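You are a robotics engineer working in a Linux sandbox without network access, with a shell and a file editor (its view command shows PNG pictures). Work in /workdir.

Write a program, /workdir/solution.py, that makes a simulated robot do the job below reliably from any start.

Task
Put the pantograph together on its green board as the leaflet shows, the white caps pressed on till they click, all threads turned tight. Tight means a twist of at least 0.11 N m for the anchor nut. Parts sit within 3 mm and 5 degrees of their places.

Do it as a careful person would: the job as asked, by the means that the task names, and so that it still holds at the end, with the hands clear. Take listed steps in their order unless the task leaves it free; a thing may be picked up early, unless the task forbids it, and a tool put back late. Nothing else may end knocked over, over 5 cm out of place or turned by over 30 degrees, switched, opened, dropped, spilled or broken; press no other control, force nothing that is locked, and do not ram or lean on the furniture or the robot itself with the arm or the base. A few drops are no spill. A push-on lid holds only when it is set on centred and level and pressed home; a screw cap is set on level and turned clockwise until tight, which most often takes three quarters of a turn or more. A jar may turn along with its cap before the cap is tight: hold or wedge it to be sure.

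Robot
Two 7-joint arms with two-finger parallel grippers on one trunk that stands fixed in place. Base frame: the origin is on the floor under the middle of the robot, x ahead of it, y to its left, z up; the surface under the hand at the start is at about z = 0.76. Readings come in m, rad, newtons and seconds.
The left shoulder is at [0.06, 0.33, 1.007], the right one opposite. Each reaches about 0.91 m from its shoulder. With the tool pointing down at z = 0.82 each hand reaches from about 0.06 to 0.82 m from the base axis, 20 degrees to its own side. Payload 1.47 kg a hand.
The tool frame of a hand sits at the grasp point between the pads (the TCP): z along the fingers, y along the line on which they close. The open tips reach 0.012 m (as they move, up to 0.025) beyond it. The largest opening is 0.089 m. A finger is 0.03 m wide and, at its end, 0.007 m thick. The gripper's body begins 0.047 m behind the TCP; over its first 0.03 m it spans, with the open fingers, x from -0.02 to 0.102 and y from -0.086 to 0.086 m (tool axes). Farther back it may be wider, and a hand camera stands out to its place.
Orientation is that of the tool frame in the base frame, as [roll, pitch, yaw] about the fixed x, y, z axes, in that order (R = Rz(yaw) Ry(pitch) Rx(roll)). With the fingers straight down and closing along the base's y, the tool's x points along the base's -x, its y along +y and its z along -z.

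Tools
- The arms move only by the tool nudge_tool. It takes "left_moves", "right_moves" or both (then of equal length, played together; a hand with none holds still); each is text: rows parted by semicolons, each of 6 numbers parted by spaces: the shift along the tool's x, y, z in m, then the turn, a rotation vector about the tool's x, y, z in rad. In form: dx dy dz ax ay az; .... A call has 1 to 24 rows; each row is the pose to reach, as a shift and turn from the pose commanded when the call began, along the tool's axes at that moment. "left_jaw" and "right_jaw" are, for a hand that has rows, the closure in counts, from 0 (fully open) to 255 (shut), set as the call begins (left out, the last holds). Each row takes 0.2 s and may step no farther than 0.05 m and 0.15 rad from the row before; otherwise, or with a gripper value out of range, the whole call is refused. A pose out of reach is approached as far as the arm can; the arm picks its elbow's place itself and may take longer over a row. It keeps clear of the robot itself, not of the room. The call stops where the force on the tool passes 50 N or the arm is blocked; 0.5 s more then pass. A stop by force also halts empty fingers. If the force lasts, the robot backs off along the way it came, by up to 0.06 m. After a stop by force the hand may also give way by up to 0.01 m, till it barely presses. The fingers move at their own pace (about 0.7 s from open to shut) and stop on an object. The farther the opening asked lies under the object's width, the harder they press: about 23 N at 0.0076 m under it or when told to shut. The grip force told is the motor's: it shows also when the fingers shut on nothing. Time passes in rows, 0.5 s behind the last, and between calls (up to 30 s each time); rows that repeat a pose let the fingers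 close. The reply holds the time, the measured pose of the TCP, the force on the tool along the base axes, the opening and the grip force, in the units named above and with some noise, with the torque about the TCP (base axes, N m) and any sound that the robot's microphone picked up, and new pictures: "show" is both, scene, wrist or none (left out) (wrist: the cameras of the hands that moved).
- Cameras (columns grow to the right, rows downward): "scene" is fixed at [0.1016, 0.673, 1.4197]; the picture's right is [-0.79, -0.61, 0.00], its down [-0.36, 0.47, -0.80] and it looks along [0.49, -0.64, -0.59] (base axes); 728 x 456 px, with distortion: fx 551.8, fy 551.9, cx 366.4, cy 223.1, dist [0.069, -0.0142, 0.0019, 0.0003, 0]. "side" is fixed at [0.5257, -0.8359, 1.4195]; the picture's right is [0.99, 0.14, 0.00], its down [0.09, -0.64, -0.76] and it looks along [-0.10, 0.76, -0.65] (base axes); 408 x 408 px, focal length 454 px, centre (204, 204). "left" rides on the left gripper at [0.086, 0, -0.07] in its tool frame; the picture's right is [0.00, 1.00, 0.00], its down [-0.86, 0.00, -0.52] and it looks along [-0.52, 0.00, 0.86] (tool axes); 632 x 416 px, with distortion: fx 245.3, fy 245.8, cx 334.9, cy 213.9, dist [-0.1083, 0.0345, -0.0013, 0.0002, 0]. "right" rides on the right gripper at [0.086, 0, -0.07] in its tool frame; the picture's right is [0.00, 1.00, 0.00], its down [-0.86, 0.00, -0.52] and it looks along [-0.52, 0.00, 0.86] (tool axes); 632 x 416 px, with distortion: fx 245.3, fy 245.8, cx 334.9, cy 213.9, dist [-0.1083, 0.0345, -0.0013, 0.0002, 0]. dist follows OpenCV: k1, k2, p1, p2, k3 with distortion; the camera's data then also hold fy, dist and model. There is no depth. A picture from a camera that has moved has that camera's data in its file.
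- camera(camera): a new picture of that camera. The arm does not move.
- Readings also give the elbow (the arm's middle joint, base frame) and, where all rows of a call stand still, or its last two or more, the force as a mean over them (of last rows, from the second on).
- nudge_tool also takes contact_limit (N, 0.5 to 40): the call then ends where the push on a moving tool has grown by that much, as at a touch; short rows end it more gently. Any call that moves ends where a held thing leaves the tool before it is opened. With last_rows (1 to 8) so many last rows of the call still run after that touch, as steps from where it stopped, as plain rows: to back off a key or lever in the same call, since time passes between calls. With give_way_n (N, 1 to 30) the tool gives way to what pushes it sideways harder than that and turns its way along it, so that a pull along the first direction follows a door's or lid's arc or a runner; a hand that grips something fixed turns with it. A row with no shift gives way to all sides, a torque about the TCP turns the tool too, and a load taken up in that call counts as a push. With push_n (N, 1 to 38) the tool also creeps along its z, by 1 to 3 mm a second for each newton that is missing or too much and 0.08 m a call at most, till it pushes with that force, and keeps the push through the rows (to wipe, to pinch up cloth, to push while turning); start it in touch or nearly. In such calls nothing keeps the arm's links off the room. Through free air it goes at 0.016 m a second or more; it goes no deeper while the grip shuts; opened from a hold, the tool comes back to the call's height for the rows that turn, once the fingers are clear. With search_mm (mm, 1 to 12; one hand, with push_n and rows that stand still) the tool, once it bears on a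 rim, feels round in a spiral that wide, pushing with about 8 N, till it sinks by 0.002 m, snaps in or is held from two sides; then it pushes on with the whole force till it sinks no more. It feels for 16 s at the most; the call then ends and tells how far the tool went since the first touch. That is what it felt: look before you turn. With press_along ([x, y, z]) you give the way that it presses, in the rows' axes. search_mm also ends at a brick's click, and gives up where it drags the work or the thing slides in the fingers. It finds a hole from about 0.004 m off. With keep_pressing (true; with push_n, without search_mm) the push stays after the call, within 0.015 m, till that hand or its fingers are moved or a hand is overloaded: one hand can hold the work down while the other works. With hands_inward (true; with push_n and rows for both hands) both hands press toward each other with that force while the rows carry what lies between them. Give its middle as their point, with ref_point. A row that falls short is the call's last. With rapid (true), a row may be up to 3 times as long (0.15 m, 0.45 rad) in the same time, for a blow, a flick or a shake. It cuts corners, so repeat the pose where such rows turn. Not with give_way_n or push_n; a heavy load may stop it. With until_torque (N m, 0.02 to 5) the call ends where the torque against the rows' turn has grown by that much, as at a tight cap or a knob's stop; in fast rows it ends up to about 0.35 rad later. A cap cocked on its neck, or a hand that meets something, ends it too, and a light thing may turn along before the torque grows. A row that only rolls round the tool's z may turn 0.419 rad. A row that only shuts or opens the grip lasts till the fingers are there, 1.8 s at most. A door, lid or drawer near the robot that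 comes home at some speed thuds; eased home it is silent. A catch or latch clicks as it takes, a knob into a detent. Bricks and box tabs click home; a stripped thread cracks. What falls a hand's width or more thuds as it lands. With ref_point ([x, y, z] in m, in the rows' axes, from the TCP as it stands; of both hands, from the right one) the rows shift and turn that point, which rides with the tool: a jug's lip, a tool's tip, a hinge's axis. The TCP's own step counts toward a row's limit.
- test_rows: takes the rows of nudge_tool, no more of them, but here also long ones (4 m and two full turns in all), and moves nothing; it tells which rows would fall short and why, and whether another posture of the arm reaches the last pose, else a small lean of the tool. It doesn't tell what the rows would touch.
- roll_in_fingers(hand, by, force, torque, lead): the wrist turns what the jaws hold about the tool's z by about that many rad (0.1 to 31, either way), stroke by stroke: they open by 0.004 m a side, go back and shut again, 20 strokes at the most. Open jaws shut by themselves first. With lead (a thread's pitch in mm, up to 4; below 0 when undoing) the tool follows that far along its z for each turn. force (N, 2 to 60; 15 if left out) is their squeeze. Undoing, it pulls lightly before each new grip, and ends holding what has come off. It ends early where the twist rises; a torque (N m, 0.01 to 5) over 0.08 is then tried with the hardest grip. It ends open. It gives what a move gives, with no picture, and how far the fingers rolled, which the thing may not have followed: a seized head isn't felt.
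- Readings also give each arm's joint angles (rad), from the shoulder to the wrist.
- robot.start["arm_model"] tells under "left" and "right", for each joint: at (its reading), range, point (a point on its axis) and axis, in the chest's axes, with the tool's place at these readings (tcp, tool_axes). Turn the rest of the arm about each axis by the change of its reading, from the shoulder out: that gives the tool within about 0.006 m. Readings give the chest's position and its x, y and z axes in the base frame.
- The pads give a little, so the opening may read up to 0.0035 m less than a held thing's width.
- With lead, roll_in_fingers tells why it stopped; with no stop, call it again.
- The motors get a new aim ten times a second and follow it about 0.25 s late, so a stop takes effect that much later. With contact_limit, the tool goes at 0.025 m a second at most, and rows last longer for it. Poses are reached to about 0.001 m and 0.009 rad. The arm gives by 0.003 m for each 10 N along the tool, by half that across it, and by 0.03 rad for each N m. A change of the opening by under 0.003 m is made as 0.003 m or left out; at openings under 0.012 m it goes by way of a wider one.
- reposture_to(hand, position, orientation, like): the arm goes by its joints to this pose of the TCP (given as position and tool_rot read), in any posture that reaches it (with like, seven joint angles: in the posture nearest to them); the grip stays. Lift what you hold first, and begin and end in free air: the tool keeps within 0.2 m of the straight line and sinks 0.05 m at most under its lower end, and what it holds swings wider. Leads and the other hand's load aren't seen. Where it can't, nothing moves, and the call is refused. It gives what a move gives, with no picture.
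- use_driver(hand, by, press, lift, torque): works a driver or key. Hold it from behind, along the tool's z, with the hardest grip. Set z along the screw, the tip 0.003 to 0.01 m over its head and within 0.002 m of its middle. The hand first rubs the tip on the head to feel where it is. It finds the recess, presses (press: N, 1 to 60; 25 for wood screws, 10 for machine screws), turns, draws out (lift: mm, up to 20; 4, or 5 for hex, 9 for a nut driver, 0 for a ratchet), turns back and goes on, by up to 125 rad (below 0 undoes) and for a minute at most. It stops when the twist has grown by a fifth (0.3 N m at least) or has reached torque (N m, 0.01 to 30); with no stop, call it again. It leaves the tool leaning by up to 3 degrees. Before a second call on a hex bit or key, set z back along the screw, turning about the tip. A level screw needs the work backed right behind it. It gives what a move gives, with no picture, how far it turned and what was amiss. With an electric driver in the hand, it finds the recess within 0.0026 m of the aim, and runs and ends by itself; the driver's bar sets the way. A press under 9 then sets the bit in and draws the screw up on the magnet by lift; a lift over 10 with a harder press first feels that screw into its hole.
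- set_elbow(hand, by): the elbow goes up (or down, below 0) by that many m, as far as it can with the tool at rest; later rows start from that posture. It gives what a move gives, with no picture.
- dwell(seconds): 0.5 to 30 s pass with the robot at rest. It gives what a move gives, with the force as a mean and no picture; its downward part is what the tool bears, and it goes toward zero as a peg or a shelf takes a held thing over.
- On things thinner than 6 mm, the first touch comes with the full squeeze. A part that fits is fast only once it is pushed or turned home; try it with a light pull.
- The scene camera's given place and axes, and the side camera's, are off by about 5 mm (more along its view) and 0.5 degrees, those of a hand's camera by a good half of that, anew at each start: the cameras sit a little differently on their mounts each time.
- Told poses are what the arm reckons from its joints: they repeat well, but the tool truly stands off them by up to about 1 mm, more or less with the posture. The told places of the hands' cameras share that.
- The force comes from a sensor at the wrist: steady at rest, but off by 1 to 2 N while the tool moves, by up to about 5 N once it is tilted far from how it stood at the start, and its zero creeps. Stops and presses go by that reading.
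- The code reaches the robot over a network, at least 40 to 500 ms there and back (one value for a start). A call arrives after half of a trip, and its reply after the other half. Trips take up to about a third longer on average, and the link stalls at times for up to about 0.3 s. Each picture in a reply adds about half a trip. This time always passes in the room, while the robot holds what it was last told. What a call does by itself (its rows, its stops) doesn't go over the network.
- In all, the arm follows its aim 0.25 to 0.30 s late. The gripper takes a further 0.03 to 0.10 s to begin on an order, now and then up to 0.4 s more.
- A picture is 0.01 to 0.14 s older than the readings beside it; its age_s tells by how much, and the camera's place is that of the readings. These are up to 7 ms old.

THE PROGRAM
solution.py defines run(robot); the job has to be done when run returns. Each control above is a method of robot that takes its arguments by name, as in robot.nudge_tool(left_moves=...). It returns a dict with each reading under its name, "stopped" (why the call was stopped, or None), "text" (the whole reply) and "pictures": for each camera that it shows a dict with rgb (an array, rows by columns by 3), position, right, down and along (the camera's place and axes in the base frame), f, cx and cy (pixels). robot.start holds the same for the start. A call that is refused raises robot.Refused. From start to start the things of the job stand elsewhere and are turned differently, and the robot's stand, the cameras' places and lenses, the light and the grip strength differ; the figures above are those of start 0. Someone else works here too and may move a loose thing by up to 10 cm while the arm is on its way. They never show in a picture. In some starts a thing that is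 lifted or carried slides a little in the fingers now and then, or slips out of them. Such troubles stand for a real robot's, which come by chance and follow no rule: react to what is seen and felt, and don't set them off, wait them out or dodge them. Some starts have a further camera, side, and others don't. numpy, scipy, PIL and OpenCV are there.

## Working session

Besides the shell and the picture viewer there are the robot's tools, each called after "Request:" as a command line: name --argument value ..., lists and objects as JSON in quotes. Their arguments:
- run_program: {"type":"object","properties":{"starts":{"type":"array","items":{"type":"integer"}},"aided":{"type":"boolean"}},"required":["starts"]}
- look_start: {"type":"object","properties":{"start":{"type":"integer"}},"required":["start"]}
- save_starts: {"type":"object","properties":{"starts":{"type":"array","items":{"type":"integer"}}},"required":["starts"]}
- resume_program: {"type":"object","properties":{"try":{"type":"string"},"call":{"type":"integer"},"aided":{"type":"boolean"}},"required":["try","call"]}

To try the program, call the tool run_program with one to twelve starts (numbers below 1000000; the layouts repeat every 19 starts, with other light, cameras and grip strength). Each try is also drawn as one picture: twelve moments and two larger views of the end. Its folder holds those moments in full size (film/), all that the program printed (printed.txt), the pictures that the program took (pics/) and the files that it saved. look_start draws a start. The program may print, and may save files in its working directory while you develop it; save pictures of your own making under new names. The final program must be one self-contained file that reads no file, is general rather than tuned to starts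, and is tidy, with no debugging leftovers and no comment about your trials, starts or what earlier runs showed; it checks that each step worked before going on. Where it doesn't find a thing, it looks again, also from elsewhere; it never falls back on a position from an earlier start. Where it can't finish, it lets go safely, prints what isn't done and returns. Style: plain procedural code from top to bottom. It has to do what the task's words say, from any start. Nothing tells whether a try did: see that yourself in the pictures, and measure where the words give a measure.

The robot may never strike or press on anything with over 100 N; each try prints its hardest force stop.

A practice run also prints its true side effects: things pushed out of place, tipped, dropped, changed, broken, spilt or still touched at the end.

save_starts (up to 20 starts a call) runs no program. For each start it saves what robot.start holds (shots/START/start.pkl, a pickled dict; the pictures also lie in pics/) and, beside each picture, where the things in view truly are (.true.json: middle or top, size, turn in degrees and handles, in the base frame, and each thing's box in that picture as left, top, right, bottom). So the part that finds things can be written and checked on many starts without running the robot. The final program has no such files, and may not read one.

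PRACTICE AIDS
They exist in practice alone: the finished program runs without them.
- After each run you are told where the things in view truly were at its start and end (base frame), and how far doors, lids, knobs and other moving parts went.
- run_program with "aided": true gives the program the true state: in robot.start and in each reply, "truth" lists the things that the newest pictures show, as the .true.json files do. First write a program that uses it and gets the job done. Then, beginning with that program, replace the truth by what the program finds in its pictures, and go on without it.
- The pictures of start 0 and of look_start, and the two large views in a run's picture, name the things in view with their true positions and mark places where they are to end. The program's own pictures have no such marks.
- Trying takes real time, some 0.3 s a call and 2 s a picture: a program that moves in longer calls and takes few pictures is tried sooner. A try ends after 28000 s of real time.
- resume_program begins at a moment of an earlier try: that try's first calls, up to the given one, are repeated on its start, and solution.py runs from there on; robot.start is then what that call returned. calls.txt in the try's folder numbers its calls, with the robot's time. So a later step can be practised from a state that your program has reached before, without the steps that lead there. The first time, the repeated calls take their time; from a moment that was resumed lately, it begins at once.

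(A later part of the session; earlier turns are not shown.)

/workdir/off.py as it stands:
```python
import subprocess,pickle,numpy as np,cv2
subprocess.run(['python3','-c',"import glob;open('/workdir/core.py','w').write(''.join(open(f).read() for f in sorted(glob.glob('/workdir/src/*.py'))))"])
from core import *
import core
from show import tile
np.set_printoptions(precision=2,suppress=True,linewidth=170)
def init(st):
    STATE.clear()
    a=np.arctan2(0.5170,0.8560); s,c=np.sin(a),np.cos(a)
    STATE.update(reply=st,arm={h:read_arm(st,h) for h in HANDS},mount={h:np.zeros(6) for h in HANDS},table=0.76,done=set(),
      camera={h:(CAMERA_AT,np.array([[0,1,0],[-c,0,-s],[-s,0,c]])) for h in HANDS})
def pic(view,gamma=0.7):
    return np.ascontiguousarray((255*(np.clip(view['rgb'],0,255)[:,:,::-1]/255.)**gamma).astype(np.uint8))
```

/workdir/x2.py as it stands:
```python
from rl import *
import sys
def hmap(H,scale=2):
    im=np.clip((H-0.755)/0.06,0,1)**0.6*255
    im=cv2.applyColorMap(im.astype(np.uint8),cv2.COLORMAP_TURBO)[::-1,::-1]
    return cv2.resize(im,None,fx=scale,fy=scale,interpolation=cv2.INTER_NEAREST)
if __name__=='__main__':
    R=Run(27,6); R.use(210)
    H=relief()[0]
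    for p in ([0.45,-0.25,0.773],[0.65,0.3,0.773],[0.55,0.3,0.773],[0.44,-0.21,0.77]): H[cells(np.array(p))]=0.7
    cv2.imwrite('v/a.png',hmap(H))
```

```bash
cd /workdir; cat src/65_survey.py src/70_plan.py
```

```text
# ---------------------------------------------------------------- looking round

def begin(robot):
    start = robot.start
    STATE.clear()
    STATE.update(robot=robot, reply=start, working="left", held=None, done=[], loose=[], shunned=[], phantoms=[],
                 cleats=[], clicks=0, aim={}, tare={}, arm={}, mount={}, tint={})
    for hand in HANDS:
        STATE["arm"][hand] = read_arm(start, hand)
        STATE["mount"][hand] = np.zeros(6)
        forget_aim(hand)
        tare(hand)


def find_board():
    """A rough pose of the board from the first pictures, or else from the hands held over the table."""
    views = [make_view(picture, name if name in HANDS else None)
             for name, picture in STATE["reply"]["pictures"].items()]
    try:
        spot_board(views)
    except Setback:
        for hand, side in zip(HANDS, (1, -1)):
            move(hand, np.array([0.45, 0.2 * side, 1.05]), tool_axes(0, 0.5))
            views.append(look(hand))
        spot_board(views)
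    STATE["home"] = STATE["board"][0]
    STATE["table"] = np.full((2 * MAP_HALF / CELL).round().astype(int), TABLE_Z, np.float32)


def calibrate(hand):
    """Measure how the camera sits on the hand, from views of the board all round."""
    for _ in range(3):
        origin = STATE["board"][0]
        heading = outward(hand, origin)
        near = origin - flat(heading) * max(0.04, length((origin - shoulder(hand))[:2]) - 0.6)
        views = []
        STATE["mount"][hand] = np.zeros(6)
        for roll, lean, ahead, aside, height in ((-2.2, 0.0, 0, 0.1, 0.15), (-1.5, 0.25, 0, -0.08, 0.11),
                                                 (-0.7, 0.1, -0.03, 0.1, 0.13), (0.0, 0.45, -0.02, -0.1, 0.09),
                                                 (0.0, 0.15, -0.02, 0, 0.2), (0.7, 0.3, -0.03, 0.08, 0.11),
                                                 (1.5, 0.0, 0, -0.1, 0.1), (2.2, 0.2, 0, 0.08, 0.14)):
            place = near + [0, aside, height] + ahead * flat(heading)
            views.append(look_from(hand, place, tool_axes(heading, lean) @ turn(UP * roll), FULL_OPENING))
        spot_board(views)
        orient_board(views)
        share, _ = fit_board(views, (12, 9, 6, 4, 3, 2, 2), mount=True)
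        note('calibrated', hand, share, STATE["mount"][hand] * 1000, STATE["board"][0])  #D
        if share > 0.72:
            return measure_tint(views)
    raise Setback(f"the {hand} camera does not agree with the board")


def sweep(hand, shift):
    """Views from above of this hand's half of the table."""
    side, views = (1 if hand == "left" else -1), []
    for ahead, aside, height, roll in ((-0.08, 0.07, 0.22, 0.0), (0.07, 0.07, 0.22, 0.0), (0.1, 0.23, 0.2, -0.3),
                                       (0.01, 0.2, 0.27, 0.2), (-0.1, 0.23, 0.21, 0.0), (-0.1, 0.38, 0.21, 0.5),
                                       (0.0, 0.34, 0.26, -0.2), (0.1, 0.37, 0.2, 0.3)):
        eye = STATE["home"] + [ahead, aside * side, height - BOARD_THICK] + shift
        inward = flat(outward(hand, eye)) * np.sign(0.53 - length(eye - shoulder(hand)))
        for away, lean in product(np.arange(0, 0.15, 0.02), (0.45, 0.25, 0.65, 0.05)):
            axes = tool_axes(outward(hand, eye) + roll, lean)
            place = eye + away * inward - axes @ CAMERA_AT
            if strain(hand, place, axes) < 1:
                views.append(look_from(hand, place, axes, FULL_OPENING))
                break
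    return views


def is_taken(point):
    """Whether a post of the board or a part that is already fitted stands here."""
    names = [*POSTS] + [name for step in STATE["done"] for name in STEPS[step][1]]
    return any(length((on_board(point) - SPOTS[name])[:2]) < 13 * MM for name in names)


def merit(part):
    """A part's score, less for each time that a close look found no such part there."""
    return part["score"] - 0.3 * sum(kind == part["kind"] and length(middle - part["pose"][0]) < 8 * MM
                                     for kind, middle in STATE["phantoms"])


def still_wanted(kind):
    return sum(STEPS[step][0] == kind for step in STEPS if step not in STATE["done"])


def best_of(parts):
    """As many distinct parts of each kind as the job still wants, the surest first."""
    chosen = []
    for part in sorted(parts, key=merit, reverse=True):
        if (part["score"] > 0.72 and sum(other["kind"] == part["kind"] for other in chosen) < still_wanted(part["kind"])
                and all(length(other["pose"][0] - part["pose"][0]) > 12 * MM for other in chosen)):
            chosen.append(part)
    return chosen


def spot_small_parts(views, colour, arms, clutter):
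    """Most parts stand upright. Only while some are missing are the other patches tried in every pose."""
    blobs = [(middle, views[hand]) for hand, side in zip(HANDS, (1, -1))
             for middle in spot_blobs(views[hand], colour, STATE["home"] + [0, 0.25 * side, 0], [0.24, 0.28])
             if not is_taken(middle) and not clutter[cells(middle)]]
    parts = [identify(colour, *blob, 1) for blob in blobs]
    wanted = sum(still_wanted(kind) for kind in SHAPES if body_colour(kind) == colour)
    on_arm = [any(covers(arm["kind"], arm["pose"], middle, 4 * MM) for arm in arms) for middle, _ in blobs]
    for index in sorted(range(len(blobs)), key=lambda index: on_arm[index] - merit(parts[index])):
        if sum(merit(part) > 0.9 for part in best_of(parts)) == wanted:
            break
        if merit(parts[index]) < 0.9:
            parts.append(identify(colour, *blobs[index], 8))
    note('  blobs', colour, len(blobs), len(parts) - len(blobs), sorted([p["score"] for p in parts if p["kind"]])[::-1][:wanted + 4])  #D
    return parts


def survey():
    """Find the board, the loose parts and all that stands in the way; each time from other places."""
    STATE["surveys"] = STATE.get("surveys", -1) + 1
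    shift = (0.025 * flat(2.4 * STATE["surveys"]) - [0.02, 0, 0]) * (STATE["surveys"] > 0)
    order = sorted(HANDS, key=lambda hand: hand != STATE["working"])
    views = {hand: sweep(hand, shift) for hand in order}
    every = views["left"] + views["right"]
    spot_board(every)
    orient_board(every)
    share, _ = fit_board(views[order[1]], (10, 7, 5, 3, 2))
    note('survey board', share, STATE["board"][0])  #D
    if share < 0.45:
        raise Setback("the board is not where the views put it")
    arms = spot_arms(every, STATE["home"], [0.26, 0.52])
    ground, things = map_ground(every)
    small = [spot_small_parts(views, colour, arms, wider_than(things, WIDE)) for colour in ("grey", "red", "yellow")]
    STATE["loose"] = best_of(sum(small, arms))
    note('  found', [[part["kind"], part["pose"][0], part["score"], int(np.degrees(tilt_of(part["pose"])))] for part in STATE["loose"]])  #D
    STATE["table"], STATE["views"] = map_table(every, ground, things), every
    for view in every:
        view.pop("edges", None)
    keep('survey', dict(loose=list(STATE["loose"]), table=STATE["table"], board=STATE["board"]))  #D


def close_look(hand, target, roll, nearest):
    """A view of a target from as near as the hand can safely get, or None. The roll tells from which side."""
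    wide = relief()[-1]
    points = np.concatenate(hand_points(0.04))
    for distance, lean, dip in product(nearest + np.arange(0, 0.13, 0.02), (0, 0.2, 0.4, 0.6, -0.2), (0.3, 0)):
        axes = tool_axes(outward(hand, target), lean) @ turn(UP * roll)
        dipped = axes @ turn([0, -dip, 0])
        place = target - distance * axes @ CAMERA_AXES[2] - dipped @ CAMERA_AT
        if (lift_needed(np.maximum(wide, OVER_PARTS), place[None], dipped[None], points)[0] < -9 * MM
                and strain(hand, place, dipped) < 1 and not is_shunned(hand, place[None], dipped[None])[0]):
            return look_from(hand, place, dipped, 0.04)
    return None


def close_views(target, rolls, nearest, hand=None):
    hand = hand or min(HANDS, key=lambda hand: length(target - shoulder(hand)) - 0.05 * (hand == STATE["working"]))
    if reading(hand, "joint angles")[6] * STATE["arm"][hand]["axes"][0][2] < 0:
        rolls = rolls[::-1]
    views = [view for roll in rolls if (view := close_look(hand, target, roll, nearest))]
    if len(views) < 2:
        raise Setback("there is no way to look closely at a part")
    return views


def at_rest(kind, pose, views):
    """A small part that is nearly upright or level is taken to be exactly so, on the surface that it is near."""
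    quarters = round(tilt_of(pose) / (np.pi / 2))
    if abs(tilt_of(pose) - quarters * np.pi / 2) > 0.12 or (quarters == 1 and kind not in ("holder", "cap", "ring")):
        return pose
    frame = turn(UP * bearing(pose[1][:, 2])) @ turn([0, quarters * np.pi / 2, 0])
    origin, frame = fit_pose(kind, (pose[0], frame), views, [2 * MM] * 3 + [1e-5, 1e-5, 0.05])[0]
    gap = min(LEVELS - origin[2] + depth_below(kind, frame[:, 2]), key=abs)
    note('   level', gap * 1000)  #D
    return origin + UP * gap * (abs(gap) < 2 * MM), frame


def inspect(part):
    """Take a part's pose afresh from close by, and with it what stands round it."""
    kind, middle = part["kind"], part["pose"][0]
    if kind in ARM_HALF:
        views = close_views(middle, (-1.3, 0, 1.3), 0.17)
        pose, score = settle_arm(kind, part["pose"], views)
        sure = score > 0.5
    else:
        views = close_views(middle, np.linspace(-1.6, 1.6, 5 if kind == "holder" else 3), 0.09)
        found = identify(body_colour(kind), middle, views, 8)
        score, sure = found["score"], found["kind"] == kind and found["score"] > 0.72
        pose = right_way_round(kind, found["pose"], views) if sure else None
    note('inspect', kind, score, sure and pose[0], sure and np.degrees(tilt_of(pose)), [length(v["place"] - middle) for v in views])  #D
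    if not sure:
        STATE["phantoms"].append((kind, middle))
        raise Setback(f"a {kind} is not where it was seen")
    part["pose"] = pose if kind in ARM_HALF else at_rest(kind, pose, views)
    if kind in SHAPES:
        views = STATE["views"] + views
        closer = map_table(views, *map_ground(views))
        STATE["table"] = np.where(STATE["table"] > LEVELS[2], np.minimum(closer, STATE["table"]), STATE["table"])
# ---------------------------------------------------------------- choosing a grip

SLACK = 9 * MM
HOVER = 0.04
SPINS = np.array([turn(UP * angle) for angle in np.arange(24) * np.pi / 12])
HALF_TURN = SPINS[[0, 12]]
ASIDE = np.array([0, -5, 5, -9.5, 9.5]) * MM
# How far above its seat the fingers may have to leave a part, which then drops in.
DROP = {"holder": 8 * MM, "ring": 3 * MM}


def on_edge(kind, pose):
    return kind in ARM_HALF and abs(pose[1][2, 1]) > abs(pose[1][2, 2])


def lies_askew(part):
    """Whether an arm is on its edge, or a small part not upright. The holder can't stand at all."""
    kind, pose = part["kind"], part["pose"]
    return on_edge(kind, pose) if kind in ARM_HALF else kind == "holder" or tilt_of(pose) > 0.01


def grip_frames(kind, pose):
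    """The frames of a part along whose y the fingers can close."""
    if kind in ARM_HALF:
        x = pose[1][:, 0]
        return turn(UP * bearing(x)) @ turn([0, -np.arcsin(x[2]), 0]) @ HALF_TURN
    return turn(UP * bearing(pose[1][:, 2])) @ turn([0, tilt_of(pose), 0]) @ SPINS


@lru_cache
def holds(kind, width):
    """The ways to hold a part, as its pose in the tool frame, the firmest first."""
    is_arm = kind in ARM_HALF
    half = ARM_HALF[kind][2 - (width < 0.01)] if is_arm else SHAPES[kind][0][1]
    reach = ARM_HALF[kind][0] if is_arm else 0
    ways = []
    for lean, aside, depth, along in product(np.radians(np.arange(-180, 180, 5)), ASIDE,
                                             np.array([5.5, 4.5, 3, 2, 1, 0, -1]) * MM,
                                             np.array([0, -30, 30, -55, 55, -80, 80]) * MM):
        if abs(along) > 0.75 * reach or (is_arm and (aside or abs(lean) > 0.7)):
            continue
        # Towards its ends an arm lies on cleats, which the fingers must stay above.
        if abs(along) > 0.3 * reach and depth + 0.015 * abs(np.sin(lean)) > half:
            continue
        axes, middle = tool_axes(0, lean).T, np.array([aside, 0, tip_reach(width) - depth])
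        line = middle + np.linspace(-half, half, 20)[:, None] * axes[:, 2]
        covered = np.mean((np.abs(line[:, 0]) < 0.0145) & (line[:, 2] < tip_reach(width) - 0.5 * MM))
        if covered >= 0.4:
            cost = 1.2 * (1 - covered) + 10 * abs(aside) + 5 * abs(along) + 25 * (5.5 * MM - depth)
            ways.append((cost, (middle - along * axes[:, 0], axes)))
    return sorted(ways, key=lambda way: way[0])


def grips(part, manner):
    """The width at which a part is gripped, and the holds. The nut must be held "straight" to be turned.
    A lying part can also be taken by its "faces", above any pin that sticks out of them."""
    kind = part["kind"]
    if manner == "faces":
        (_, half, radius), pin = SHAPES[kind][0], SHAPES[kind][1:, 2].max(initial=-4 * MM)
        return 2 * half, [(50 * (over - pin) + 10 * abs(aside),
                           (np.array([aside, 0, tip_reach(2 * half) + over]), turn([side * np.pi / 2, 0, 0])))
                          for over in np.arange(pin + MM, radius - 3 * MM, 2 * MM) for aside in ASIDE for side in (1, -1)]
    width = 2 * (ARM_HALF[kind][1 + on_edge(kind, part["pose"])] if kind in ARM_HALF else SHAPES[kind][0][2])
    return width, [(cost, hold) for cost, hold in holds(kind, width)
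                   if manner != "straight" or (hold[0][0] == 0 and hold[1][2, 2] < -0.9999)]


def is_shunned(hand, places, axes):
    """Which of these tool poses are like one where this hand has been hindered before."""
    shunned = np.zeros(len(places), bool)
    for who, place, frame in STATE["shunned"]:
        shunned |= (who == hand) & (length((places - place)[:, :2]) < 0.02) & ((axes * frame).sum((1, 2)) > 2.85)
    return shunned


def best_stance(hand, choices, hold, width, maps, bound):
    """Of several poses of a part, the one where the hand holds it most at ease and with the most room.
    Returns its cost, the part's pose and the tool's, or None if there is none under the bound."""
    origins, frames, costs, drop = choices
    axes = frames @ hold[1].T
    places = origins - axes @ hold[0]
    lean = np.arccos(np.clip(-axes[:, 2, 2], -1, 1))
    stretch = length(places + UP * HOVER - 0.25 * axes[:, :, 2] - shoulder(hand))
    roll = wrap(bearing(cross(axes[:, :, 1], -UP)) - outward(hand, places))
    costs = (costs + 1.2 * lean ** 2 + 0.5 * np.abs(axes[:, 2, 1]) + 0.03 * roll ** 2
             + 8 * np.maximum(stretch - 0.69, 0) + is_shunned(hand, places, axes))
    apart = length((places - parking(OTHER[hand]))[:, :2])
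    keep = np.flatnonzero((lean < 1.06) & (stretch < 0.735) & (apart > 0.24) & (costs < bound))
    fingers, body = hand_points(width, width + SLACK)
    # The fingers do without their margin only where nothing else will do.
    needed = lift_needed(maps[:4], places[keep], axes[keep], fingers) + 0.7 * MM
    lift = np.maximum(np.where(needed[1] > drop, needed[0], needed[1]), 0)
    costs = costs[keep] + 50 * lift + [0, 1.5, 0.3, 0.1] @ (needed > lift)
    keep, lift, costs = keep[lift <= drop], lift[lift <= drop], costs[lift <= drop]
    places, axes = places[keep] + UP * lift[:, None], axes[keep]
    costs += [99, 0, 2, 0.4] @ (lift_needed(maps[1:], places, axes, body) > [[-2 * MM], [0], [-5 * MM], [-10 * MM]])
    best = None
    for index in np.argsort(costs)[:8]:
        if costs[index] < bound and (high := strain(hand, places[index] + UP * 0.05, axes[index])) < 1:
            worst = max(high, strain(hand, places[index], axes[index]))
            if worst < 1 and costs[index] + 0.5 * worst < bound:
                bound = costs[index] + 0.5 * worst
                best = bound, (origins[keep[index]], frames[keep[index]]), (places[index], axes[index])
    return best


def plan_carry(part, starts, ends, hands, bound, manner=None):
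    """The best way for one of these hands to take a part from one of the starts to one of the ends, or None."""
    (width, ways), maps, best = grips(part, manner), relief(without=part), None
    for (cost, hold), hand in product(ways, hands):
        tilts = [-(choices[1][:, 2] @ hold[1][2]).min() for choices in (starts, ends)]
        if min(tilts) < 0.48 or cost + 1.2 * sum(np.arccos(np.minimum(tilts, 1)) ** 2) > bound:
            continue
        start = best_stance(hand, starts, hold, width, maps, bound - cost)
        end = start and best_stance(hand, ends, hold, width, maps, bound - cost - start[0])
        if end:
            bound = cost + start[0] + end[0]
            best = {"hand": hand, "part": part, "hold": hold, "width": width, "start": start[1], "end": end[1],
                    "end tool": end[2], "drop": compose(end[2], hold)[0][2] - end[1][0][2], "cost": bound}
    return best


def choices_of(poses, drop=0.0):
    """Entries of an origin, a frame and a cost as three arrays, and how far over them the part may be let go."""
    return *map(np.array, zip(*poses)), drop


def as_it_lies(part):
    return choices_of((part["pose"][0], frame, 0) for frame in grip_frames(part["kind"], part["pose"]))


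def on_its_seat(step):
    kind, (origin, frame) = STEPS[step][0], seat(step)
    return choices_of(((origin, way, 0) for way in (frame @ HALF_TURN if kind in ARM_HALF else SPINS)),
                      DROP.get(kind, 0.5 * MM))


def manner_for(kind):
    return "straight" if kind == "nut" else None


def plan_fitting(step, part, bound):
    """A way to take a part straight to its seat. One that lies askew is better stood up first, if it can stand."""
    if lies_askew(part) and part["kind"] != "holder":
        return None
    return plan_carry(part, as_it_lies(part), on_its_seat(step), HANDS, bound, manner_for(part["kind"]))


def free_spots(step, part, hands, count):
    """A few poses on the mats and the board with room for this part, near it and in these hands' reach.
    An arm needs only its middle borne."""
    kind, heights = part["kind"], relief(without=part)[0]
    stamp(heights, STEPS[step][0], seat(step))
    grid = plane_grid(STATE["home"], MAP_HALF - 1e-6, 0, CELL)
    for name in RECESSES:
        heights[length((grid - board_point(SPOTS[name]))[..., :2]) < RECESS_RADIUS] += MM
    spots = []
    for level in LEVELS[1:]:
        borne, room = (ndimage.distance_transform_edt(free) * CELL
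                       for free in (np.abs(heights - level) < 0.3 * MM, heights < level + 0.3 * MM))
        points = (grid + UP * level)[::2, ::2][borne[::2, ::2] > 5 * MM]
        for spin in turn(UP * bearing(STATE["board"][1][:, 0])) @ SPINS[:12 if kind in ARM_HALF else 1]:
            if kind in ARM_HALF:
                line = points[:, None] + np.linspace(-1, 1, 21)[:, None] * (ARM_HALF[kind][0] - 0.008) * spin[:, 0]
                clear = np.minimum(room[cells(line)].min(1) - 0.008, borne[cells(line[:, 6:-6])].min(1))
            else:
                clear = borne[cells(points)] - (0.018 if kind == "holder" else SHAPES[kind][0][2])
            costs = 25 * np.maximum(0.024 - clear, 0) + 0.5 * length(points - part["pose"][0]) + 99 * (clear < 4 * MM)
            for hand in hands:
                costs += 6 * np.maximum(np.abs(length((points - shoulder(hand))[:, :2]) - 0.51) - 0.14, 0)
            for _ in range(count if len(points) else 0):
                index = costs.argmin()
                spots.append((costs[index], points[index], spin))
                costs[length(points - points[index]) < 0.035] = np.inf
    return sorted(spots, key=lambda spot: spot[0])[:count]


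def nearer_hand(point):
    return min(HANDS, key=lambda hand: length(point - shoulder(hand)))


def put_aside(step, part, hands, tilts, count):
    """Poses in which to leave a part on some free spots, at each of these tilts."""
    kind, poses = part["kind"], []
    for (cost, point, spin), tilt in product(free_spots(step, part, hands, count), {*tilts, *np.negative(tilts)}):
        if kind in ARM_HALF:
            height = ARM_HALF[kind][1 if tilt else 2]
            poses += [(point + UP * height, frame, cost) for frame in spin @ HALF_TURN @ turn([tilt, 0, 0])]
        else:
            poses += [(point + UP * depth_below(kind, frame[:, 2]), frame, cost + abs(tilt) - min(tilts))
                      for frame in SPINS[::1 + (len(tilts) > 1)] @ turn([0, tilt, 0])]
    return choices_of(poses, 9 * MM)


def stood_up(step, part, hands):
    """A part that is let go a little tilted rights itself, and so does an arm that was on its edge."""
    kind = part["kind"]
    tilts = [0.5 * lies_askew(part)] if kind in ARM_HALF else [0, 0.26] if kind == "nut" else [0, 0.26, 0.44]
    return put_aside(step, part, hands, tilts, 3)


def plan_laying_ready(step, part, hand):
    """A way to leave a part where this hand can go on with it. If it lies askew, that hand will lean far
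    over as it takes it, so it must then also have room for that and point the right way."""
    kind, askew = part["kind"], lies_askew(part)
    rests = put_aside(step, part, {hand, nearer_hand(part["pose"][0])}, [np.pi / 2 * askew], 7)
    goal, manner = on_its_seat("holder" if kind == "holder" else step), manner_for(kind)
    if askew and kind != "holder":
        goal, manner = stood_up(step, part, {hand}), None
    for _ in range(3):
        later = plan_carry(part, (*rests[:3], 0), goal, [hand], 6, manner)
        if not later:
            break
        origin, frame = later["start"]
        ends = choices_of(((origin, way, later["cost"]) for way in frame @ (HALF_TURN if kind in ARM_HALF else SPINS)), rests[3])
        for first in (None, "faces")[:1 + askew]:
            if plan := plan_carry(part, as_it_lies(part), ends, HANDS, 12, first):
                return plan
        rests[2][length(rests[0] - origin) < 0.02] += 99
    return None


def plan_set_down(step, part):
    """A way to stand a part up or to clear it off this step's seat, or else to lay it ready."""
    kind, plans = part["kind"], []
    if kind != "holder" and (lies_askew(part) or kind != STEPS[step][0]):
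        for hand in HANDS:
            ends = stood_up(step, part, {hand, nearer_hand(seat(step)[0]) if kind == "nut" else hand})
            plans.append(plan_carry(part, as_it_lies(part), ends, [hand], 7))
    if not any(plan and plan["cost"] < 3.5 for plan in plans) and not on_edge(kind, part["pose"]):
        plans += [plan_laying_ready(step, part, hand) for hand in HANDS]
    return min(filter(None, plans), key=lambda plan: plan["cost"], default=None)
```

```bash
cd /workdir; cat src/80_handle.py src/90_run.py
```

```text
# ---------------------------------------------------------------- handling a part

# How far above its seat a part is clear of what it goes on, and how far above it is safely on.
LEAD = {"foot": 9, "tracer": 9, "long": 22, "short": 22, "cap": 12, "nut": 15, "holder": 21, "ring": 19}
ENGAGED = {"foot": 3.2, "tracer": 3.2, "long": 3, "short": 3, "cap": 4, "nut": 7.5, "holder": 3, "ring": 5}
# Where to try in turn until a part goes on: a spiral, longer along the camera's view, where sight is least sure.
NUDGES = flat(np.pi + 2.4 * (np.arange(16) - 1))[:, :2] * np.sqrt(np.arange(16))[:, None] * [0.6 * MM, 0.4 * MM] - [0.3 * MM, 0]
NUT_TORQUE = 0.18
NUT_PITCH_MM = 0.8


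def tool_of(view):
    return view["tool"], view["tool_axes"]


def centred(kind, grip):
    """The fingers close on a round part from both sides alike."""
    return grip if kind in ARM_HALF else (grip[0] * [1, 0, 1], grip[1])


def pick(plan):
    """Take a part as planned, after a last look, and note how it sits between the fingers."""
    hand, part, width = plan["hand"], plan["part"], plan["width"]
    kind, pose = part["kind"], part["pose"]
    place, axes = compose(plan["start"], invert(plan["hold"]))
    above = unit(UP - axes[2, 1] * axes[:, 1])
    view = look_from(hand, place + above * HOVER, axes, width + SLACK)
    tare(hand)
    spread = np.array([3 * MM, 3 * MM, 0.3 * MM, 0.002, 0.002, 0.05])
    seen, edges = fit_pose(kind, pose, [view], spread, reaches=(5, 4, 3, 2))
    note('hover', kind, (seen[0] - pose[0]) * 1000, edges)  #D
    if edges < 0.35 or length(seen[0] - pose[0]) > 4 * MM:
        raise Setback(f"a {kind} has moved")
    frame = turn(UP * turn_of(seen[1] @ pose[1].T)[2]) @ plan["start"][1]
    place, axes = compose((seen[0], frame), invert(plan["hold"]))
    if feel_down(hand, place, axes, 5, 5 * MM, above) and tool_pose(hand)[0][2] > place[2] + 1.5 * MM:
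        STATE["shunned"].append((hand, place, axes))
        raise Setback(f"something is in the way beside a {kind}")
    hold_still(hand, 6, width=0, show="wrist")
    if not closed_on(hand, width):
        STATE["shunned"].append((hand, place, axes))
        raise Setback(f"the fingers did not close on a {kind}")
    view = last_view(hand)
    # Between the dark fingers a black foot shows less well than it did from above.
    held, edges = (seen, edges) if kind == "foot" else fit_pose(kind, seen, [view], spread * [1, 1, 0.5, 1, 1, 1])
    grip = centred(kind, compose(invert(tool_of(view)), held))
    note('gripped', kind, (grip[0] - plan["hold"][0]) * 1000, edges, opening(hand) * 1000, reading(hand, "gripper_force"))  #D
    STATE["loose"] = [other for other in STATE["loose"] if other is not part]
    STATE["held"] = {"kind": kind, "width": width, "grip": grip, "taken at": (place, axes)}
    if kind in ARM_HALF:
        STATE["cleats"].append((kind, (pose[0] - UP * 5 * MM, pose[1])))
    rise(hand, HOVER)


def check_grip(view):
    """Follow a part that has slid in the fingers. One camera cannot tell how far off a small part is,
    so that is taken to be unchanged."""
    held = STATE["held"]
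    kind, grip = held["kind"], held["grip"]
    pose = compose(tool_of(view), grip)
    if kind in ARM_HALF:
        frame, spread = view["tool_axes"], [3 * MM, MM, 0.5 * MM, 0.005, 0.03, 0.02]
    else:
        ray, side = unit(pose[0] - view["place"]), view["tool_axes"][:, 1]
        frame, spread = np.c_[cross(side, ray), side, ray], [1.5 * MM, 0.3 * MM, 0.02 * MM, 0.001, 0.02, 0.001]
    pose, edges = fit_pose(kind, pose, [view], spread, frame, (5, 4, 3, 2))
    now = centred(kind, compose(invert(tool_of(view)), pose))
    note('   in hand', (now[0] - grip[0]) * 1000, turn_of(now[1] @ grip[1].T) * 1000, edges)  #D
    if edges > 0.35 and (kind in ARM_HALF or length(now[0] - grip[0]) > MM):
        held["grip"] = now


def release(hand):
    STATE["held"] = None
    hold_still(hand, 4, opening(hand) + SLACK + MM)
    rise(hand, 0.03)


def put_down(hand, place, axes):
    """Lower what is held until it touches, let go, and tell where it was left."""
    travel(hand, place + UP * HOVER, axes, settle=2)
    tare(hand)
    move(hand, place + UP * 0.012, step=6 * MM, contact_limit=5)
    feel_down(hand, place - UP * 2 * MM, axes, 3)
    pose = compose(tool_pose(hand), STATE["held"]["grip"])
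    release(hand)
    return pose


def over_seat(step, axes):
    """The tool's pose, with axes near these, that puts the held part on its seat."""
    (origin, frame), grip = seat(step), STATE["held"]["grip"]
    if STEPS[step][0] in ARM_HALF:
        axes = frame * np.sign((frame.T @ axes @ grip[1]).diagonal()) @ grip[1].T
    else:
        axes = turn(swing(axes @ grip[1][:, 2], UP)) @ axes
    return origin - axes @ grip[0], axes


def refit_board(views, reaches):
    before = STATE["board"]
    share, doubt = fit_board(views, reaches)
    note('   board', share, doubt * 1000, (STATE["board"][0] - before[0]) * 1000, turn_of(STATE["board"][1] @ before[1].T) * 1000)  #D
    if share < 0.45 or length(STATE["board"][0] - before[0]) > 6 * MM:
        STATE["board"] = before
        raise Setback("the board has moved")


def ease_in(hand, goal):
    """Push down lightly, giving way to the sides, for as long as the tool sinks. Tells its height then."""
    before = np.inf
    while goal < (height := tool_pose(hand)[0][2]) < before - 0.7 * MM:
        hold_still(hand, 10, push_n=3.5, give_way_n=1, press_along=list(-tool_pose(hand)[1][2]))
        note('   eased', (tool_pose(hand)[0][2] - goal) * 1000, reading(hand, "wrist_force") - STATE["tare"][hand])  #D
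        before = height
    return height


def put_on(step, plan):
    """Bring the held part over its seat by sight, and lower it until it is felt to be on."""
    hand, kind, axes = plan["hand"], STEPS[step][0], plan["end tool"][1]
    lead, engaged = UP * LEAD[kind] * MM, ENGAGED[kind] * MM + plan["drop"]
    place, axes = over_seat(step, axes)
    first = look_from(hand, place + lead + UP * 0.03, axes)
    refit_board([first], (8, 5, 3, 2))
    check_grip(first)
    for nudge in NUDGES:
        place, axes = over_seat(step, axes)
        move(hand, place + lead + UP * 2 * MM, axes, step=0.01, settle=3, show="wrist")
        tare(hand)
        view = last_view(hand)
        refit_board([first, view], (4, 3, 2))
        check_grip(view)
        place, axes = over_seat(step, axes)
        place = place + nudge @ [cross(axes[:, 1], -UP), axes[:, 1]]
        feel_down(hand, place - UP * 2 * MM, axes, 3)
        note('   touch', (tool_pose(hand)[0] - place) * 1000, reading(hand, "wrist_force") - STATE["tare"][hand])  #D
        if ease_in(hand, place[2] + min(engaged, 2 * MM + plan["drop"])) < place[2] + engaged:
            return
        rise(hand, place[2] + lead[2] + 8 * MM - tool_pose(hand)[0][2])
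    raise Setback(f"the {kind} would not go on")


def press(hand, force):
    """Press down where the hand is, and tell whether a click was heard."""
    clicks, (place, axes) = STATE["clicks"], tool_pose(hand)
    if not feel_down(hand, place - UP * 0.025, axes, force, step=1.25 * MM):
        move(hand, tool_pose(hand)[0], axes, step=5 * MM, contact_limit=force)
    note('   pressed', force, (tool_pose(hand)[0] - place) * 1000, STATE["clicks"] - clicks)  #D
    return STATE["clicks"] > clicks


def tighten(hand):
    """Turn the nut between the fingers until the twist has twice running risen to the torque."""
    firm = 0
    for _ in range(9):
        reply = STATE["robot"].roll_in_fingers(hand=hand, by=12, lead=NUT_PITCH_MM, torque=NUT_TORQUE)
        STATE["reply"] = reply
        forget_aim(hand)
        note('   rolled', reply["stopped"], [l for l in reply["text"].split("\n") if l.startswith(("fingers", "strokes", "heard"))], tool_pose(hand)[0] * 1000, reading(hand, "joint angles")[6])  #D
        firm = firm + 1 if "twist" in (reply["stopped"] or "") else 0
        if firm == 2:
            break
    rise(hand, 0.03)
    return firm == 2


def fit_part(step, plan):
    """Take a part to its seat and fasten it. Tells whether it is fast."""
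    hand, kind, clicks = plan["hand"], STEPS[step][0], STATE["clicks"]
    pick(plan)
    put_on(step, plan)
    STATE["held"] = None
    if kind == "nut":
        return tighten(hand)
    fast = kind != "cap" or STATE["clicks"] > clicks or press(hand, 24)
    release(hand)
    return fast


def fasten(step, plan, middle):
    """Press home a cap, or tighten a nut, that is on its pin already. Tells whether it is fast."""
    hand, axes = plan["hand"], plan["end tool"][1]
    if STEPS[step][0] == "nut":
        place = middle - axes @ plan["hold"][0]
        travel(hand, place + UP * HOVER, axes, plan["width"] + SLACK, settle=2)
        return not feel_down(hand, place, axes, 5, step=5 * MM) and tighten(hand)
    corner = [-0.012 * np.clip(axes[2, 0] / 0.08, -1, 1), 0, tip_reach(0)]
    place = middle + UP * SHAPES["cap"][0][1] - axes @ corner
    travel(hand, place + UP * 0.025, axes, 0, settle=3)
    touched = feel_down(hand, place - UP * 3 * MM, axes, 3)
    fast = touched and (press(hand, 29) or bool(STATE["reply"]["stopped"]))
    rise(hand, 0.03)
    return fast


def look_at_seat(step, hand):
    """The pose of this step's part, if it is on its spot, and whether it is right down on its seat."""
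    kind = STEPS[step][0]
    STATE["done"].append(step)
    try:
        views = close_views(seat(step)[0], (-1.0, 0, 1.0), 0.15 if kind in ARM_HALF else 0.11, hand)
        refit_board(views, (5, 3, 2))
    finally:
        STATE["done"].pop()
    origin, frame = seat(step)
    floor = max(LEVELS[2], origin[2] - 8.5 * MM)
    fits = [fit_pose(kind, (origin + UP * lift * MM, frame), views, [2 * MM] * 3 + [0.05] * 3, floor=floor)
            for lift in range(0, 17 if kind == "holder" else 5, 4)]
    pose, edges = max(fits, key=lambda fit: fit[1])
    ends = np.array([[-1, 0, 0], [1, 0, 0]]) * (ARM_HOLES[kind][-1] if kind in ARM_HALF else 0)
    miss = pose[0] + ends @ pose[1].T - origin - ends @ frame.T
    inside = surface(kind)[::9] * 0.6 if kind in ARM_HALF else inner_points(kind)[0][0]
    colour = colour_votes(views, "grey" if kind == "ring" else COLOUR_OF[kind], pose[0] + inside @ pose[1].T).mean()
    note('check', step, miss * 1000, np.degrees(tilt_of(pose)), edges, colour)  #D
    if edges < 0.3 or colour < 0.45 or length(miss[:, :2]).max() > 2.8 * MM:
        return None, False
    return pose, np.abs(miss[:, 2]).max() < (1.6 if kind in ("foot", "tracer") else 2.4) * MM and tilt_of(pose) < 0.13


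def recover():
    """After a setback, put back what is still held, let go of anything else, and get the hand into free air."""
    hand = STATE["working"]
    if STATE["held"]:
        put_down(hand, *STATE["held"]["taken at"])
    elif reading(hand, "gripper_force") > 5:
        release(hand)
    rise(hand, max(0.85 - tool_pose(hand)[0][2], 0))


# ---------------------------------------------------------------- the job

def next_part(step):
    """The part to handle next, looked at from close by: one that lies on this step's seat, or else
    the surest of the kind that it wants."""
    kind, spots, _ = STEPS[step]
    if not any(part["kind"] == kind for part in STATE["loose"]):
        survey()
    line = board_point(np.linspace(SPOTS[spots[0]], SPOTS[spots[-1]], 30))
    parts = [part for part in STATE["loose"] if length((part["pose"][0] - line)[:, :2]).min() < 0.024]
    parts = parts or [part for part in STATE["loose"] if part["kind"] == kind]
    if not parts:
        raise Setback(f"no {kind} is in sight")
    part = max(parts, key=merit)
    inspect(part)
    return part


def set_down(step, part):
    """Put a part down where and how it lies better for the job."""
    plan = plan_set_down(step, part)
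    if not plan:
        STATE["phantoms"].append((part["kind"], part["pose"][0]))
        raise Setback(f"there is no way to take a {part['kind']} as it lies")
    note('SET DOWN', step, plan["hand"], plan["cost"], plan["hold"][0] * 1000, np.degrees(np.arcsin(plan["end tool"][1][2, 0])), plan["end"][0], np.degrees(tilt_of(plan["end"])), plan["drop"] * 1000)  #D
    pick(plan)
    pose = put_down(plan["hand"], *compose(plan["end"], invert(plan["hold"])))
    STATE["loose"].append({"kind": part["kind"], "pose": pose, "score": 9, "laid": True})


def carry_out(step):
    """Do one step of the leaflet, starting afresh after a setback. Tells whether it is done."""
    (kind, spots, _), fitting, fast, upset, in_doubt = STEPS[step], None, False, False, False
    for _ in range(16):
        try:
            if upset:
                recover()
                survey()
            if fitting and in_doubt:
                pose, seated = look_at_seat(step, fitting["hand"])
                if seated and (fast or kind not in ("cap", "nut")):
                    return True
                if pose and kind in ("cap", "nut"):
                    upset, fast = False, fasten(step, fitting, pose[0])
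                    continue
                if pose and spots == ["boss"]:
                    set_down(step, {"kind": kind, "pose": (pose[0], np.eye(3))})
                elif not upset:
                    survey()
            upset = fast = in_doubt = False
            part = next_part(step)
            plan = part["kind"] == kind and plan_fitting(step, part, 6 if part.get("laid") else 4)
            if plan:
                note('PLAN', step, plan["hand"], plan["cost"], plan["hold"][0] * 1000, np.degrees(np.arcsin(plan["end tool"][1][2, 0])), np.degrees(bearing(plan["end tool"][1][:, 0])), plan["drop"] * 1000, STATE["reply"]["time_s"])  #D
                fitting, in_doubt = plan, True
                fast = fit_part(step, plan)
            else:
                set_down(step, part)
        except (Setback, STATE["robot"].Refused) as setback:
            print(f"{step}: {setback}")
            upset = in_doubt = True
    return False


def run(robot):
    begin(robot)
    try:
        find_board()
        for hand in ("right", "left"):
            calibrate(hand)
        for step in STEPS:
            if not carry_out(step):
                break
            STATE["done"].append(step)
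    except (Setback, robot.Refused) as setback:
        print(setback)
    for action in (recover, lambda: park(STATE["working"])):
        try:
            action()
        except (Setback, robot.Refused) as setback:
            print(setback)
    left = [step for step in STEPS if step not in STATE["done"]]
    print(f"Not done: {', '.join(left)}." if left else "The pantograph is put together.")
```

```bash
cd /workdir; cat ed.py; cat st.py; ulimit -a | head -20; cat /sys/fs/cgroup/memory.max /sys/fs/cgroup/memory.events 2>/dev/null; ps aux | head -20
```

```text
def sub(f,a,b,n=1):
    s=open('/workdir/src/'+f).read(); assert a in s,(f,a); assert n==0 or s.count(a)==1,('many',f,a); open('/workdir/src/'+f,'w').write(s.replace(a,b))
def between(f,start,end,new):
    s=open('/workdir/src/'+f).read(); i=s.index(start); j=s.index(end,i) if end else len(s); open('/workdir/src/'+f,'w').write(s[:i]+new+s[j:])
import sys,glob,re
for d in sorted(glob.glob('/workdir/runs/%03d_*'%int(sys.argv[1]))):
    try: L=open(d+'/notes.txt').read().split('\n')
    except Exception: continue
    out=[];n=0
    for l in L:
        if l.startswith('PLAN'): n=0; m=re.match(r'PLAN (.*?) (left|right) ([\d.]+)',l); cur=m.group(2)[0]
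        elif l.startswith('SET DOWN'): out.append('SD')
        elif l.startswith('   touch'): n+=1
        elif l.startswith('   pressed'): w=l.split(); out.append('p%s%s'%(w[1],'+' if w[-3]!='0' else '-'))
        elif l.startswith('   rolled'): out.append('R' if 'twist' in l.split('[')[0] else 'r')
        elif l.startswith('check'):
            m=re.match(r'check (.*?) \[\[(.*?)\] \[(.*?)\]\] ([\d.]+) ([\d.]+) ([\d.]+)',l); v=[abs(float(x)) for x in (m.group(2)+' '+m.group(3)).split()]
            flag='' if max(v)<1.2 and float(m.group(5))>0.42 and float(m.group(6))>0.58 else '(%s e%s c%s)'%(m.group(2),m.group(5),m.group(6))
            out.append(m.group(1).replace('foot ','f').replace('cap ','c').replace('arm ','a')[:3]+':%d%s'%(n,flag))
        elif l.startswith('!!') and ':' in l: out.append('!'+l.split(':')[1].split('#')[0].strip()[:28]+'!')
    print(d.split('start')[1],' '.join(out))
real-time non-blocking time  (microseconds, -R) unlimited
core file size              (blocks, -c) 0
data seg size               (kbytes, -d) unlimited
scheduling priority                 (-e) 0
file size                   (blocks, -f) unlimited
pending signals                     (-i) 15873
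max locked memory           (kbytes, -l) 8192
max memory size             (kbytes, -m) unlimited
open files                          (-n) 20000
pipe size                (512 bytes, -p) 8
POSIX message queues         (bytes, -q) 819200
real-time priority                  (-r) 0
stack size                  (kbytes, -s) 8192
cpu time                   (seconds, -t) unlimited
max user processes                  (-u) 15873
virtual memory              (kbytes, -v) unlimited
file locks                          (-x) unlimited
USER       PID %CPU %MEM    VSZ   RSS TTY      STAT START   TIME COMMAND
root         1  0.4  0.3  66416 13880 ?        S<Ll Dec25   1:27 /process_api --firecracker-init --addr 0.0.0.0:2024 --max-ws-buffer-size 32768 --block-local-connections --log-vsock-port 5002 --control-vsock-port 5001 --listen-vsock-port 2024 --tcp-readiness-only --auth-required
root         2  0.0  0.0      0     0 ?        S    Dec25   0:00 [kthreadd]
root         3  0.0  0.0      0     0 ?        S    Dec25   0:00 [pool_workqueue_release]
root         4  0.0  0.0      0     0 ?        I<   Dec25   0:00 [kworker/R-rcu_gp]
root         5  0.0  0.0      0     0 ?        I<   Dec25   0:00 [kworker/R-sync_wq]
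root         6  0.0  0.0      0     0 ?        I<   Dec25   0:00 [kworker/R-kvfree_rcu_reclaim]
root         7  0.0  0.0      0     0 ?        I<   Dec25   0:00 [kworker/R-slub_flushwq]
root         8  0.0  0.0      0     0 ?        I<   Dec25   0:00 [kworker/R-netns]
root        10  0.0  0.0      0     0 ?        I<   Dec25   0:00 [kworker/0:0H-kblockd]
root        13  0.0  0.0      0     0 ?        I<   Dec25   0:00 [kworker/R-mm_percpu_wq]
root        14  0.0  0.0      0     0 ?        S    Dec25   0:00 [ksoftirqd/0]
root        15  0.0  0.0      0     0 ?        I    Dec25   0:02 [rcu_preempt]
root        16  0.0  0.0      0     0 ?        S    Dec25   0:00 [rcu_exp_par_gp_kthread_worker/0]
root        17  0.0  0.0      0     0 ?        S    Dec25   0:00 [rcu_exp_gp_kthread_worker]
root        18  0.0  0.0      0     0 ?        S    Dec25   0:00 [migration/0]
root        19  0.0  0.0      0     0 ?        I<   Dec25   0:00 [kworker/R-vmap_drain]
root        20  0.0  0.0      0     0 ?        I<   Dec25   0:00 [kworker/R-vmap_drain_helpers]
root        21  0.0  0.0      0     0 ?        S    Dec25   0:00 [cpuhp/0]
root        22  0.0  0.0      0     0 ?        S    Dec25   0:00 [cpuhp/1]
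```

View /workdir/runs/031_start74/film.png

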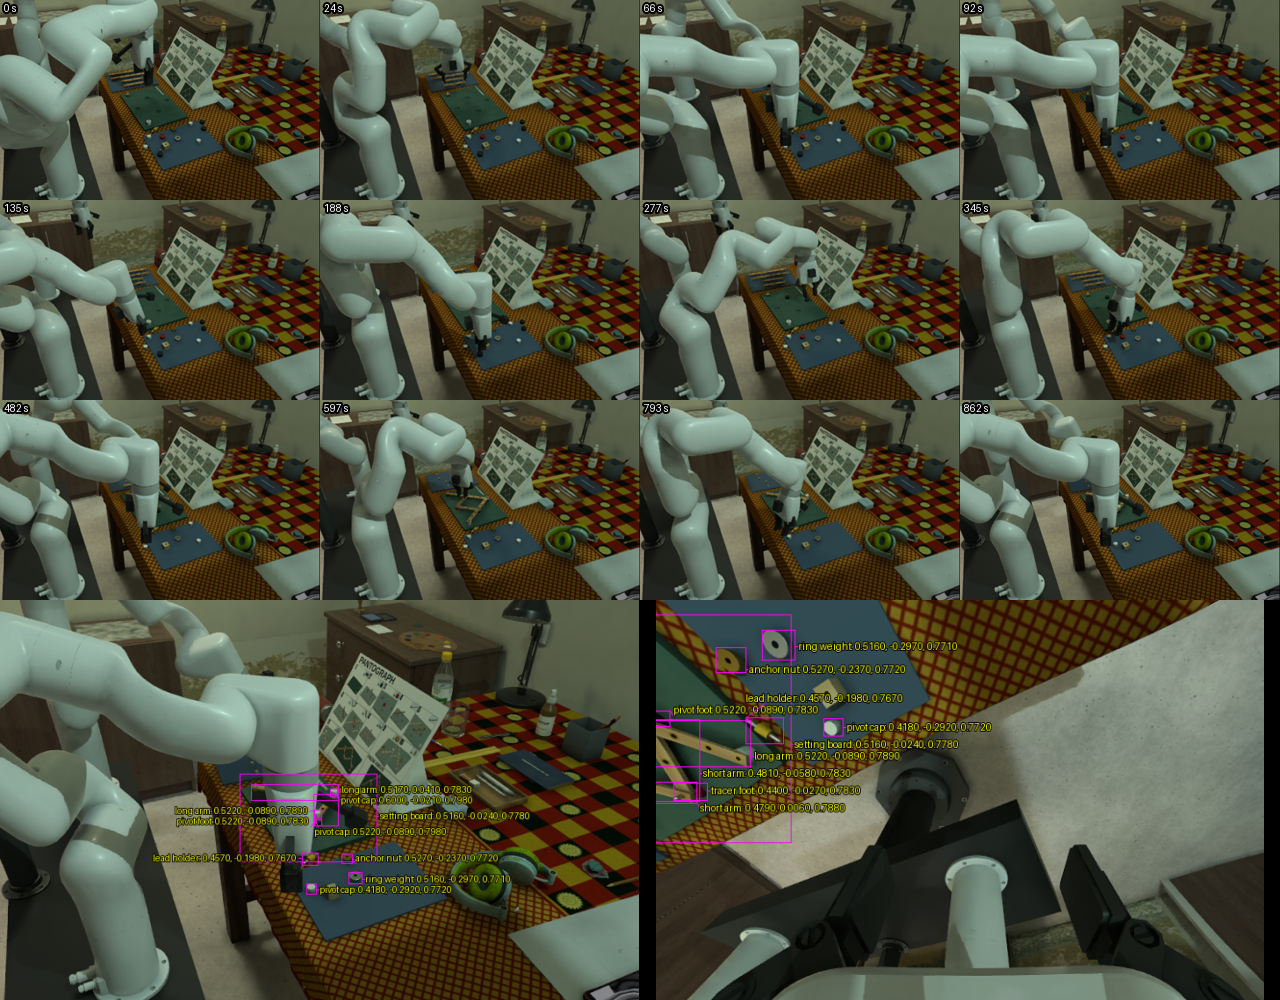

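```bash
cd /workdir; cat rl.py; cat sim.py; cat why.py | head -60
```

```text
from vw import *
import glob,time,os
NAME={'pivot foot':'foot','tracer foot':'tracer','pivot cap':'cap','anchor nut':'nut','ring weight':'ring','lead holder':'holder','long arm':'long','short arm':'short','setting board':'board'}
class Run:
    def __init__(s,run,start=None):
        s.dir=[d for d in sorted(glob.glob('/workdir/runs/%03d_*'%run)) if start is None or d.endswith('start%d'%start)][0]
        s.LOG,s.RAW,s.ST,s.CALLS=pickle.load(open(s.dir+'/log.pkl','rb')); s.use()
        s.lines=open(s.dir+('/notes.txt' if os.path.exists(s.dir+'/notes.txt') else '/printed.txt')).read().split('\n')
    def use(s,n=None):
        STATE.clear(); STATE.update(s.ST)
        if n:
            r=s.RAW[n-1]; STATE.update(board=r['board'],done=list(r['done']),held=r['held']); STATE['reply']=s.CALLS[r['call']-1][2]
            if 'loose' in r: STATE['loose']=r['loose']
    def view(s,n):
        r=s.RAW[n-1]; p=dict(r['picture']); p['rgb']=cv2.imdecode(p['rgb'],1); v=make_view(p,r['hand'],r['width']); v['truth']=r['truth']; v['n']=n; return v
    def truth(s,n,kind,near=None):
        T=[t for t in s.RAW[n-1]['truth'] or [] if NAME.get(t['name'])==kind]
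        if near is not None: T=sorted(T,key=lambda t:length(np.array(t['centre'])-near))
        return T[0] if T else None
    def marks(s,pat):
        import re
        return [(int(re.search(r'#(\d+) c',l).group(1)),l) for l in s.lines if re.search(pat,l) and '#' in l]
def board_overlay(v,scale=2,reach=3):
    im=cv2.resize(pic(v,0.6),None,fx=scale,fy=scale,interpolation=cv2.INTER_CUBIC)
    P,N,off,size,found=find_edges(v,board_contour(v),reach)
    px=project(v,P)[0]
    for p,o,s,f in zip(px,off,size,found):
        cv2.circle(im,tuple(((p+0.5)*scale-0.5).round().astype(int)),1,(255,0,255) if f and abs(o/s)<0.8 else (0,255,255) if f else (0,0,255),-1)
    return np.ascontiguousarray(im[::-1,::-1])
from off import *
import sys,time
def load(l):
    STATE.clear(); STATE.update(pickle.load(open('lay/%d.pkl'%l,'rb'))); STATE.update(done=[],shunned=[],phantoms=[],cleats=[],working='right',held=None)
def desc(plan):
    st=compose(plan['start'],invert(plan['hold'])); ang=lambda a:int(round(np.degrees(np.arccos(np.clip(-a[2,2],-1,1)))))
    return '%s%.1f(%d/%d%s%s)'%(plan['hand'][0],plan['cost'],ang(st[1]),ang(plan['end tool'][1]),' d%.0f'%(plan['drop']*1000) if plan['drop']>0.001 else '',' F' if abs(plan['hold'][1][1,2])>0.9 and plan['part']['kind'] in SHAPES else '')
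def simulate(l,until=None):
    load(l); out=[]; t0=time.process_time()
    for step in STEPS:
        if step==until: return
        kind=STEPS[step][0]; s=step.replace('foot ','f').replace('cap ','c').replace('arm ','a')[:3]+':'
        for k in range(5):
            ps=[p for p in STATE['loose'] if p['kind']==kind]
            if not ps: s+='MISSING'; break
            part=max(ps,key=merit)
            plan=plan_fitting(step,part,6 if part.get('laid') else 4); fit=bool(plan)
            plan=plan or plan_set_down(step,part)
            if not plan: s+='NOWAY%s'%np.round(part['pose'][0],3); STATE['loose']=[p for p in STATE['loose'] if p is not part]; break
            STATE['loose']=[p for p in STATE['loose'] if p is not part]
            if kind in ARM_HALF: STATE['cleats'].append((kind,(part['pose'][0]-UP*5*MM,part['pose'][1])))
            if fit:
                if plan['cost']>0.9 or k: s+=desc(plan)
                else: s=''
                break
            o,f=plan['end']; s+='['+desc(plan)+'>%.2f,%.2f]'%tuple(o[:2])
            if kind in SHAPES and tilt_of((o,f))<0.6:
                o=o+UP*(depth_below(kind,UP)-depth_below(kind,f[:,2])); f=np.eye(3)
            STATE['loose'].append(dict(kind=kind,pose=(o,f),score=9,laid=True))
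        else: s+='LOOP'
        STATE['done'].append(step)
        if s: out.append(s)
    print(l,'%ds'%(time.process_time()-t0),' '.join(out),flush=True)
if __name__=='__main__':
    for l in sys.argv[1:]: simulate(int(l))
from rl import *
from x2 import hmap
def state_at(R,n):
    """state just after picture n's inspect"""
    R.use(min(n+1,len(R.RAW))); STATE['shunned']=[]; STATE['held']=None
    sv=[x for t,m,x in R.LOG if t=='survey' and m<=n][-1]; STATE['table']=sv['table'].copy()
def part_near(kind,p): return min([q for q in STATE['loose'] if q['kind']==kind],key=lambda q:length(q['pose'][0]-p))
def local_map(p,r=90,s=2):
    H=np.pad(relief()[0],r); c=cells(np.array(p)); return hmap(H[c[0]:c[0]+2*r,c[1]:c[1]+2*r],s)
def show(plan):
    if not plan: print(None); return
    st=compose(plan['start'],invert(plan['hold']))
    print(plan['hand'],round(plan['cost'],2),plan['hold'][0]*1000,'lean',np.degrees(np.arcsin(st[1][2,:2])).round(),np.degrees(np.arcsin(plan['end tool'][1][2,0])).round(),'head',np.degrees(bearing(st[1][:,0])).round(),np.degrees(bearing(plan['end tool'][1][:,0])).round(),plan['end'][0],np.degrees([bearing(plan['end'][1][:,2]),tilt_of(plan['end'])]).round(),'drop',round(plan['drop']*1000,1))
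def stances(part,choices,hand,k=4):
    maps=relief(without=part); w=grips(part,None)[0]; out=[]
    for cost,hold in holds(part['kind'],w):
        st=best_stance(hand,choices,hold,w,maps,20)
        if st:
            out.append((round(cost+st[0],2),np.round(hold[0]*1000,1).tolist(),np.degrees(np.arcsin(st[2][1][2,:2])).round().tolist()))
    print(hand,len(out),sorted(out)[:k])
def reasons(part,choices,hand,manner=None,top=6):
    maps=relief(without=part); w,ways=grips(part,manner); out=[]; f,b=hand_points(w,w+SLACK)
    for cost,hold in ways:
        axes=choices[1]@hold[1].T; pl=choices[0]-axes@hold[0]; lean=np.degrees(np.arccos(np.clip(-axes[:,2,2],-1,1))); k=lean<61
        if not k.any(): continue
        axes,pl,lean=axes[k],pl[k],lean[k]
        lf=(lift_needed(maps[1],pl,axes,f)+0.0007)*1000; lb=(lift_needed(maps[1],pl,axes,b)+0.002)*1000
        out+=[(max(a,0)+max(c,0),round(cost,2),round(a,1),round(c,1),int(l),int(np.degrees(bearing(x[:,0]))),p,x) for a,c,l,p,x in zip(lf,lb,lean,pl,axes)]
    out.sort(key=lambda o:o[:2]); print(hand,manner,len(out),'clear',sum(o[0]==0 for o in out))
    for o in out[:top]: print('   ',[float(x) for x in o[1:6]],strain(hand,o[6],o[7]),elbow_up(hand,o[6],o[7])[0])
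```

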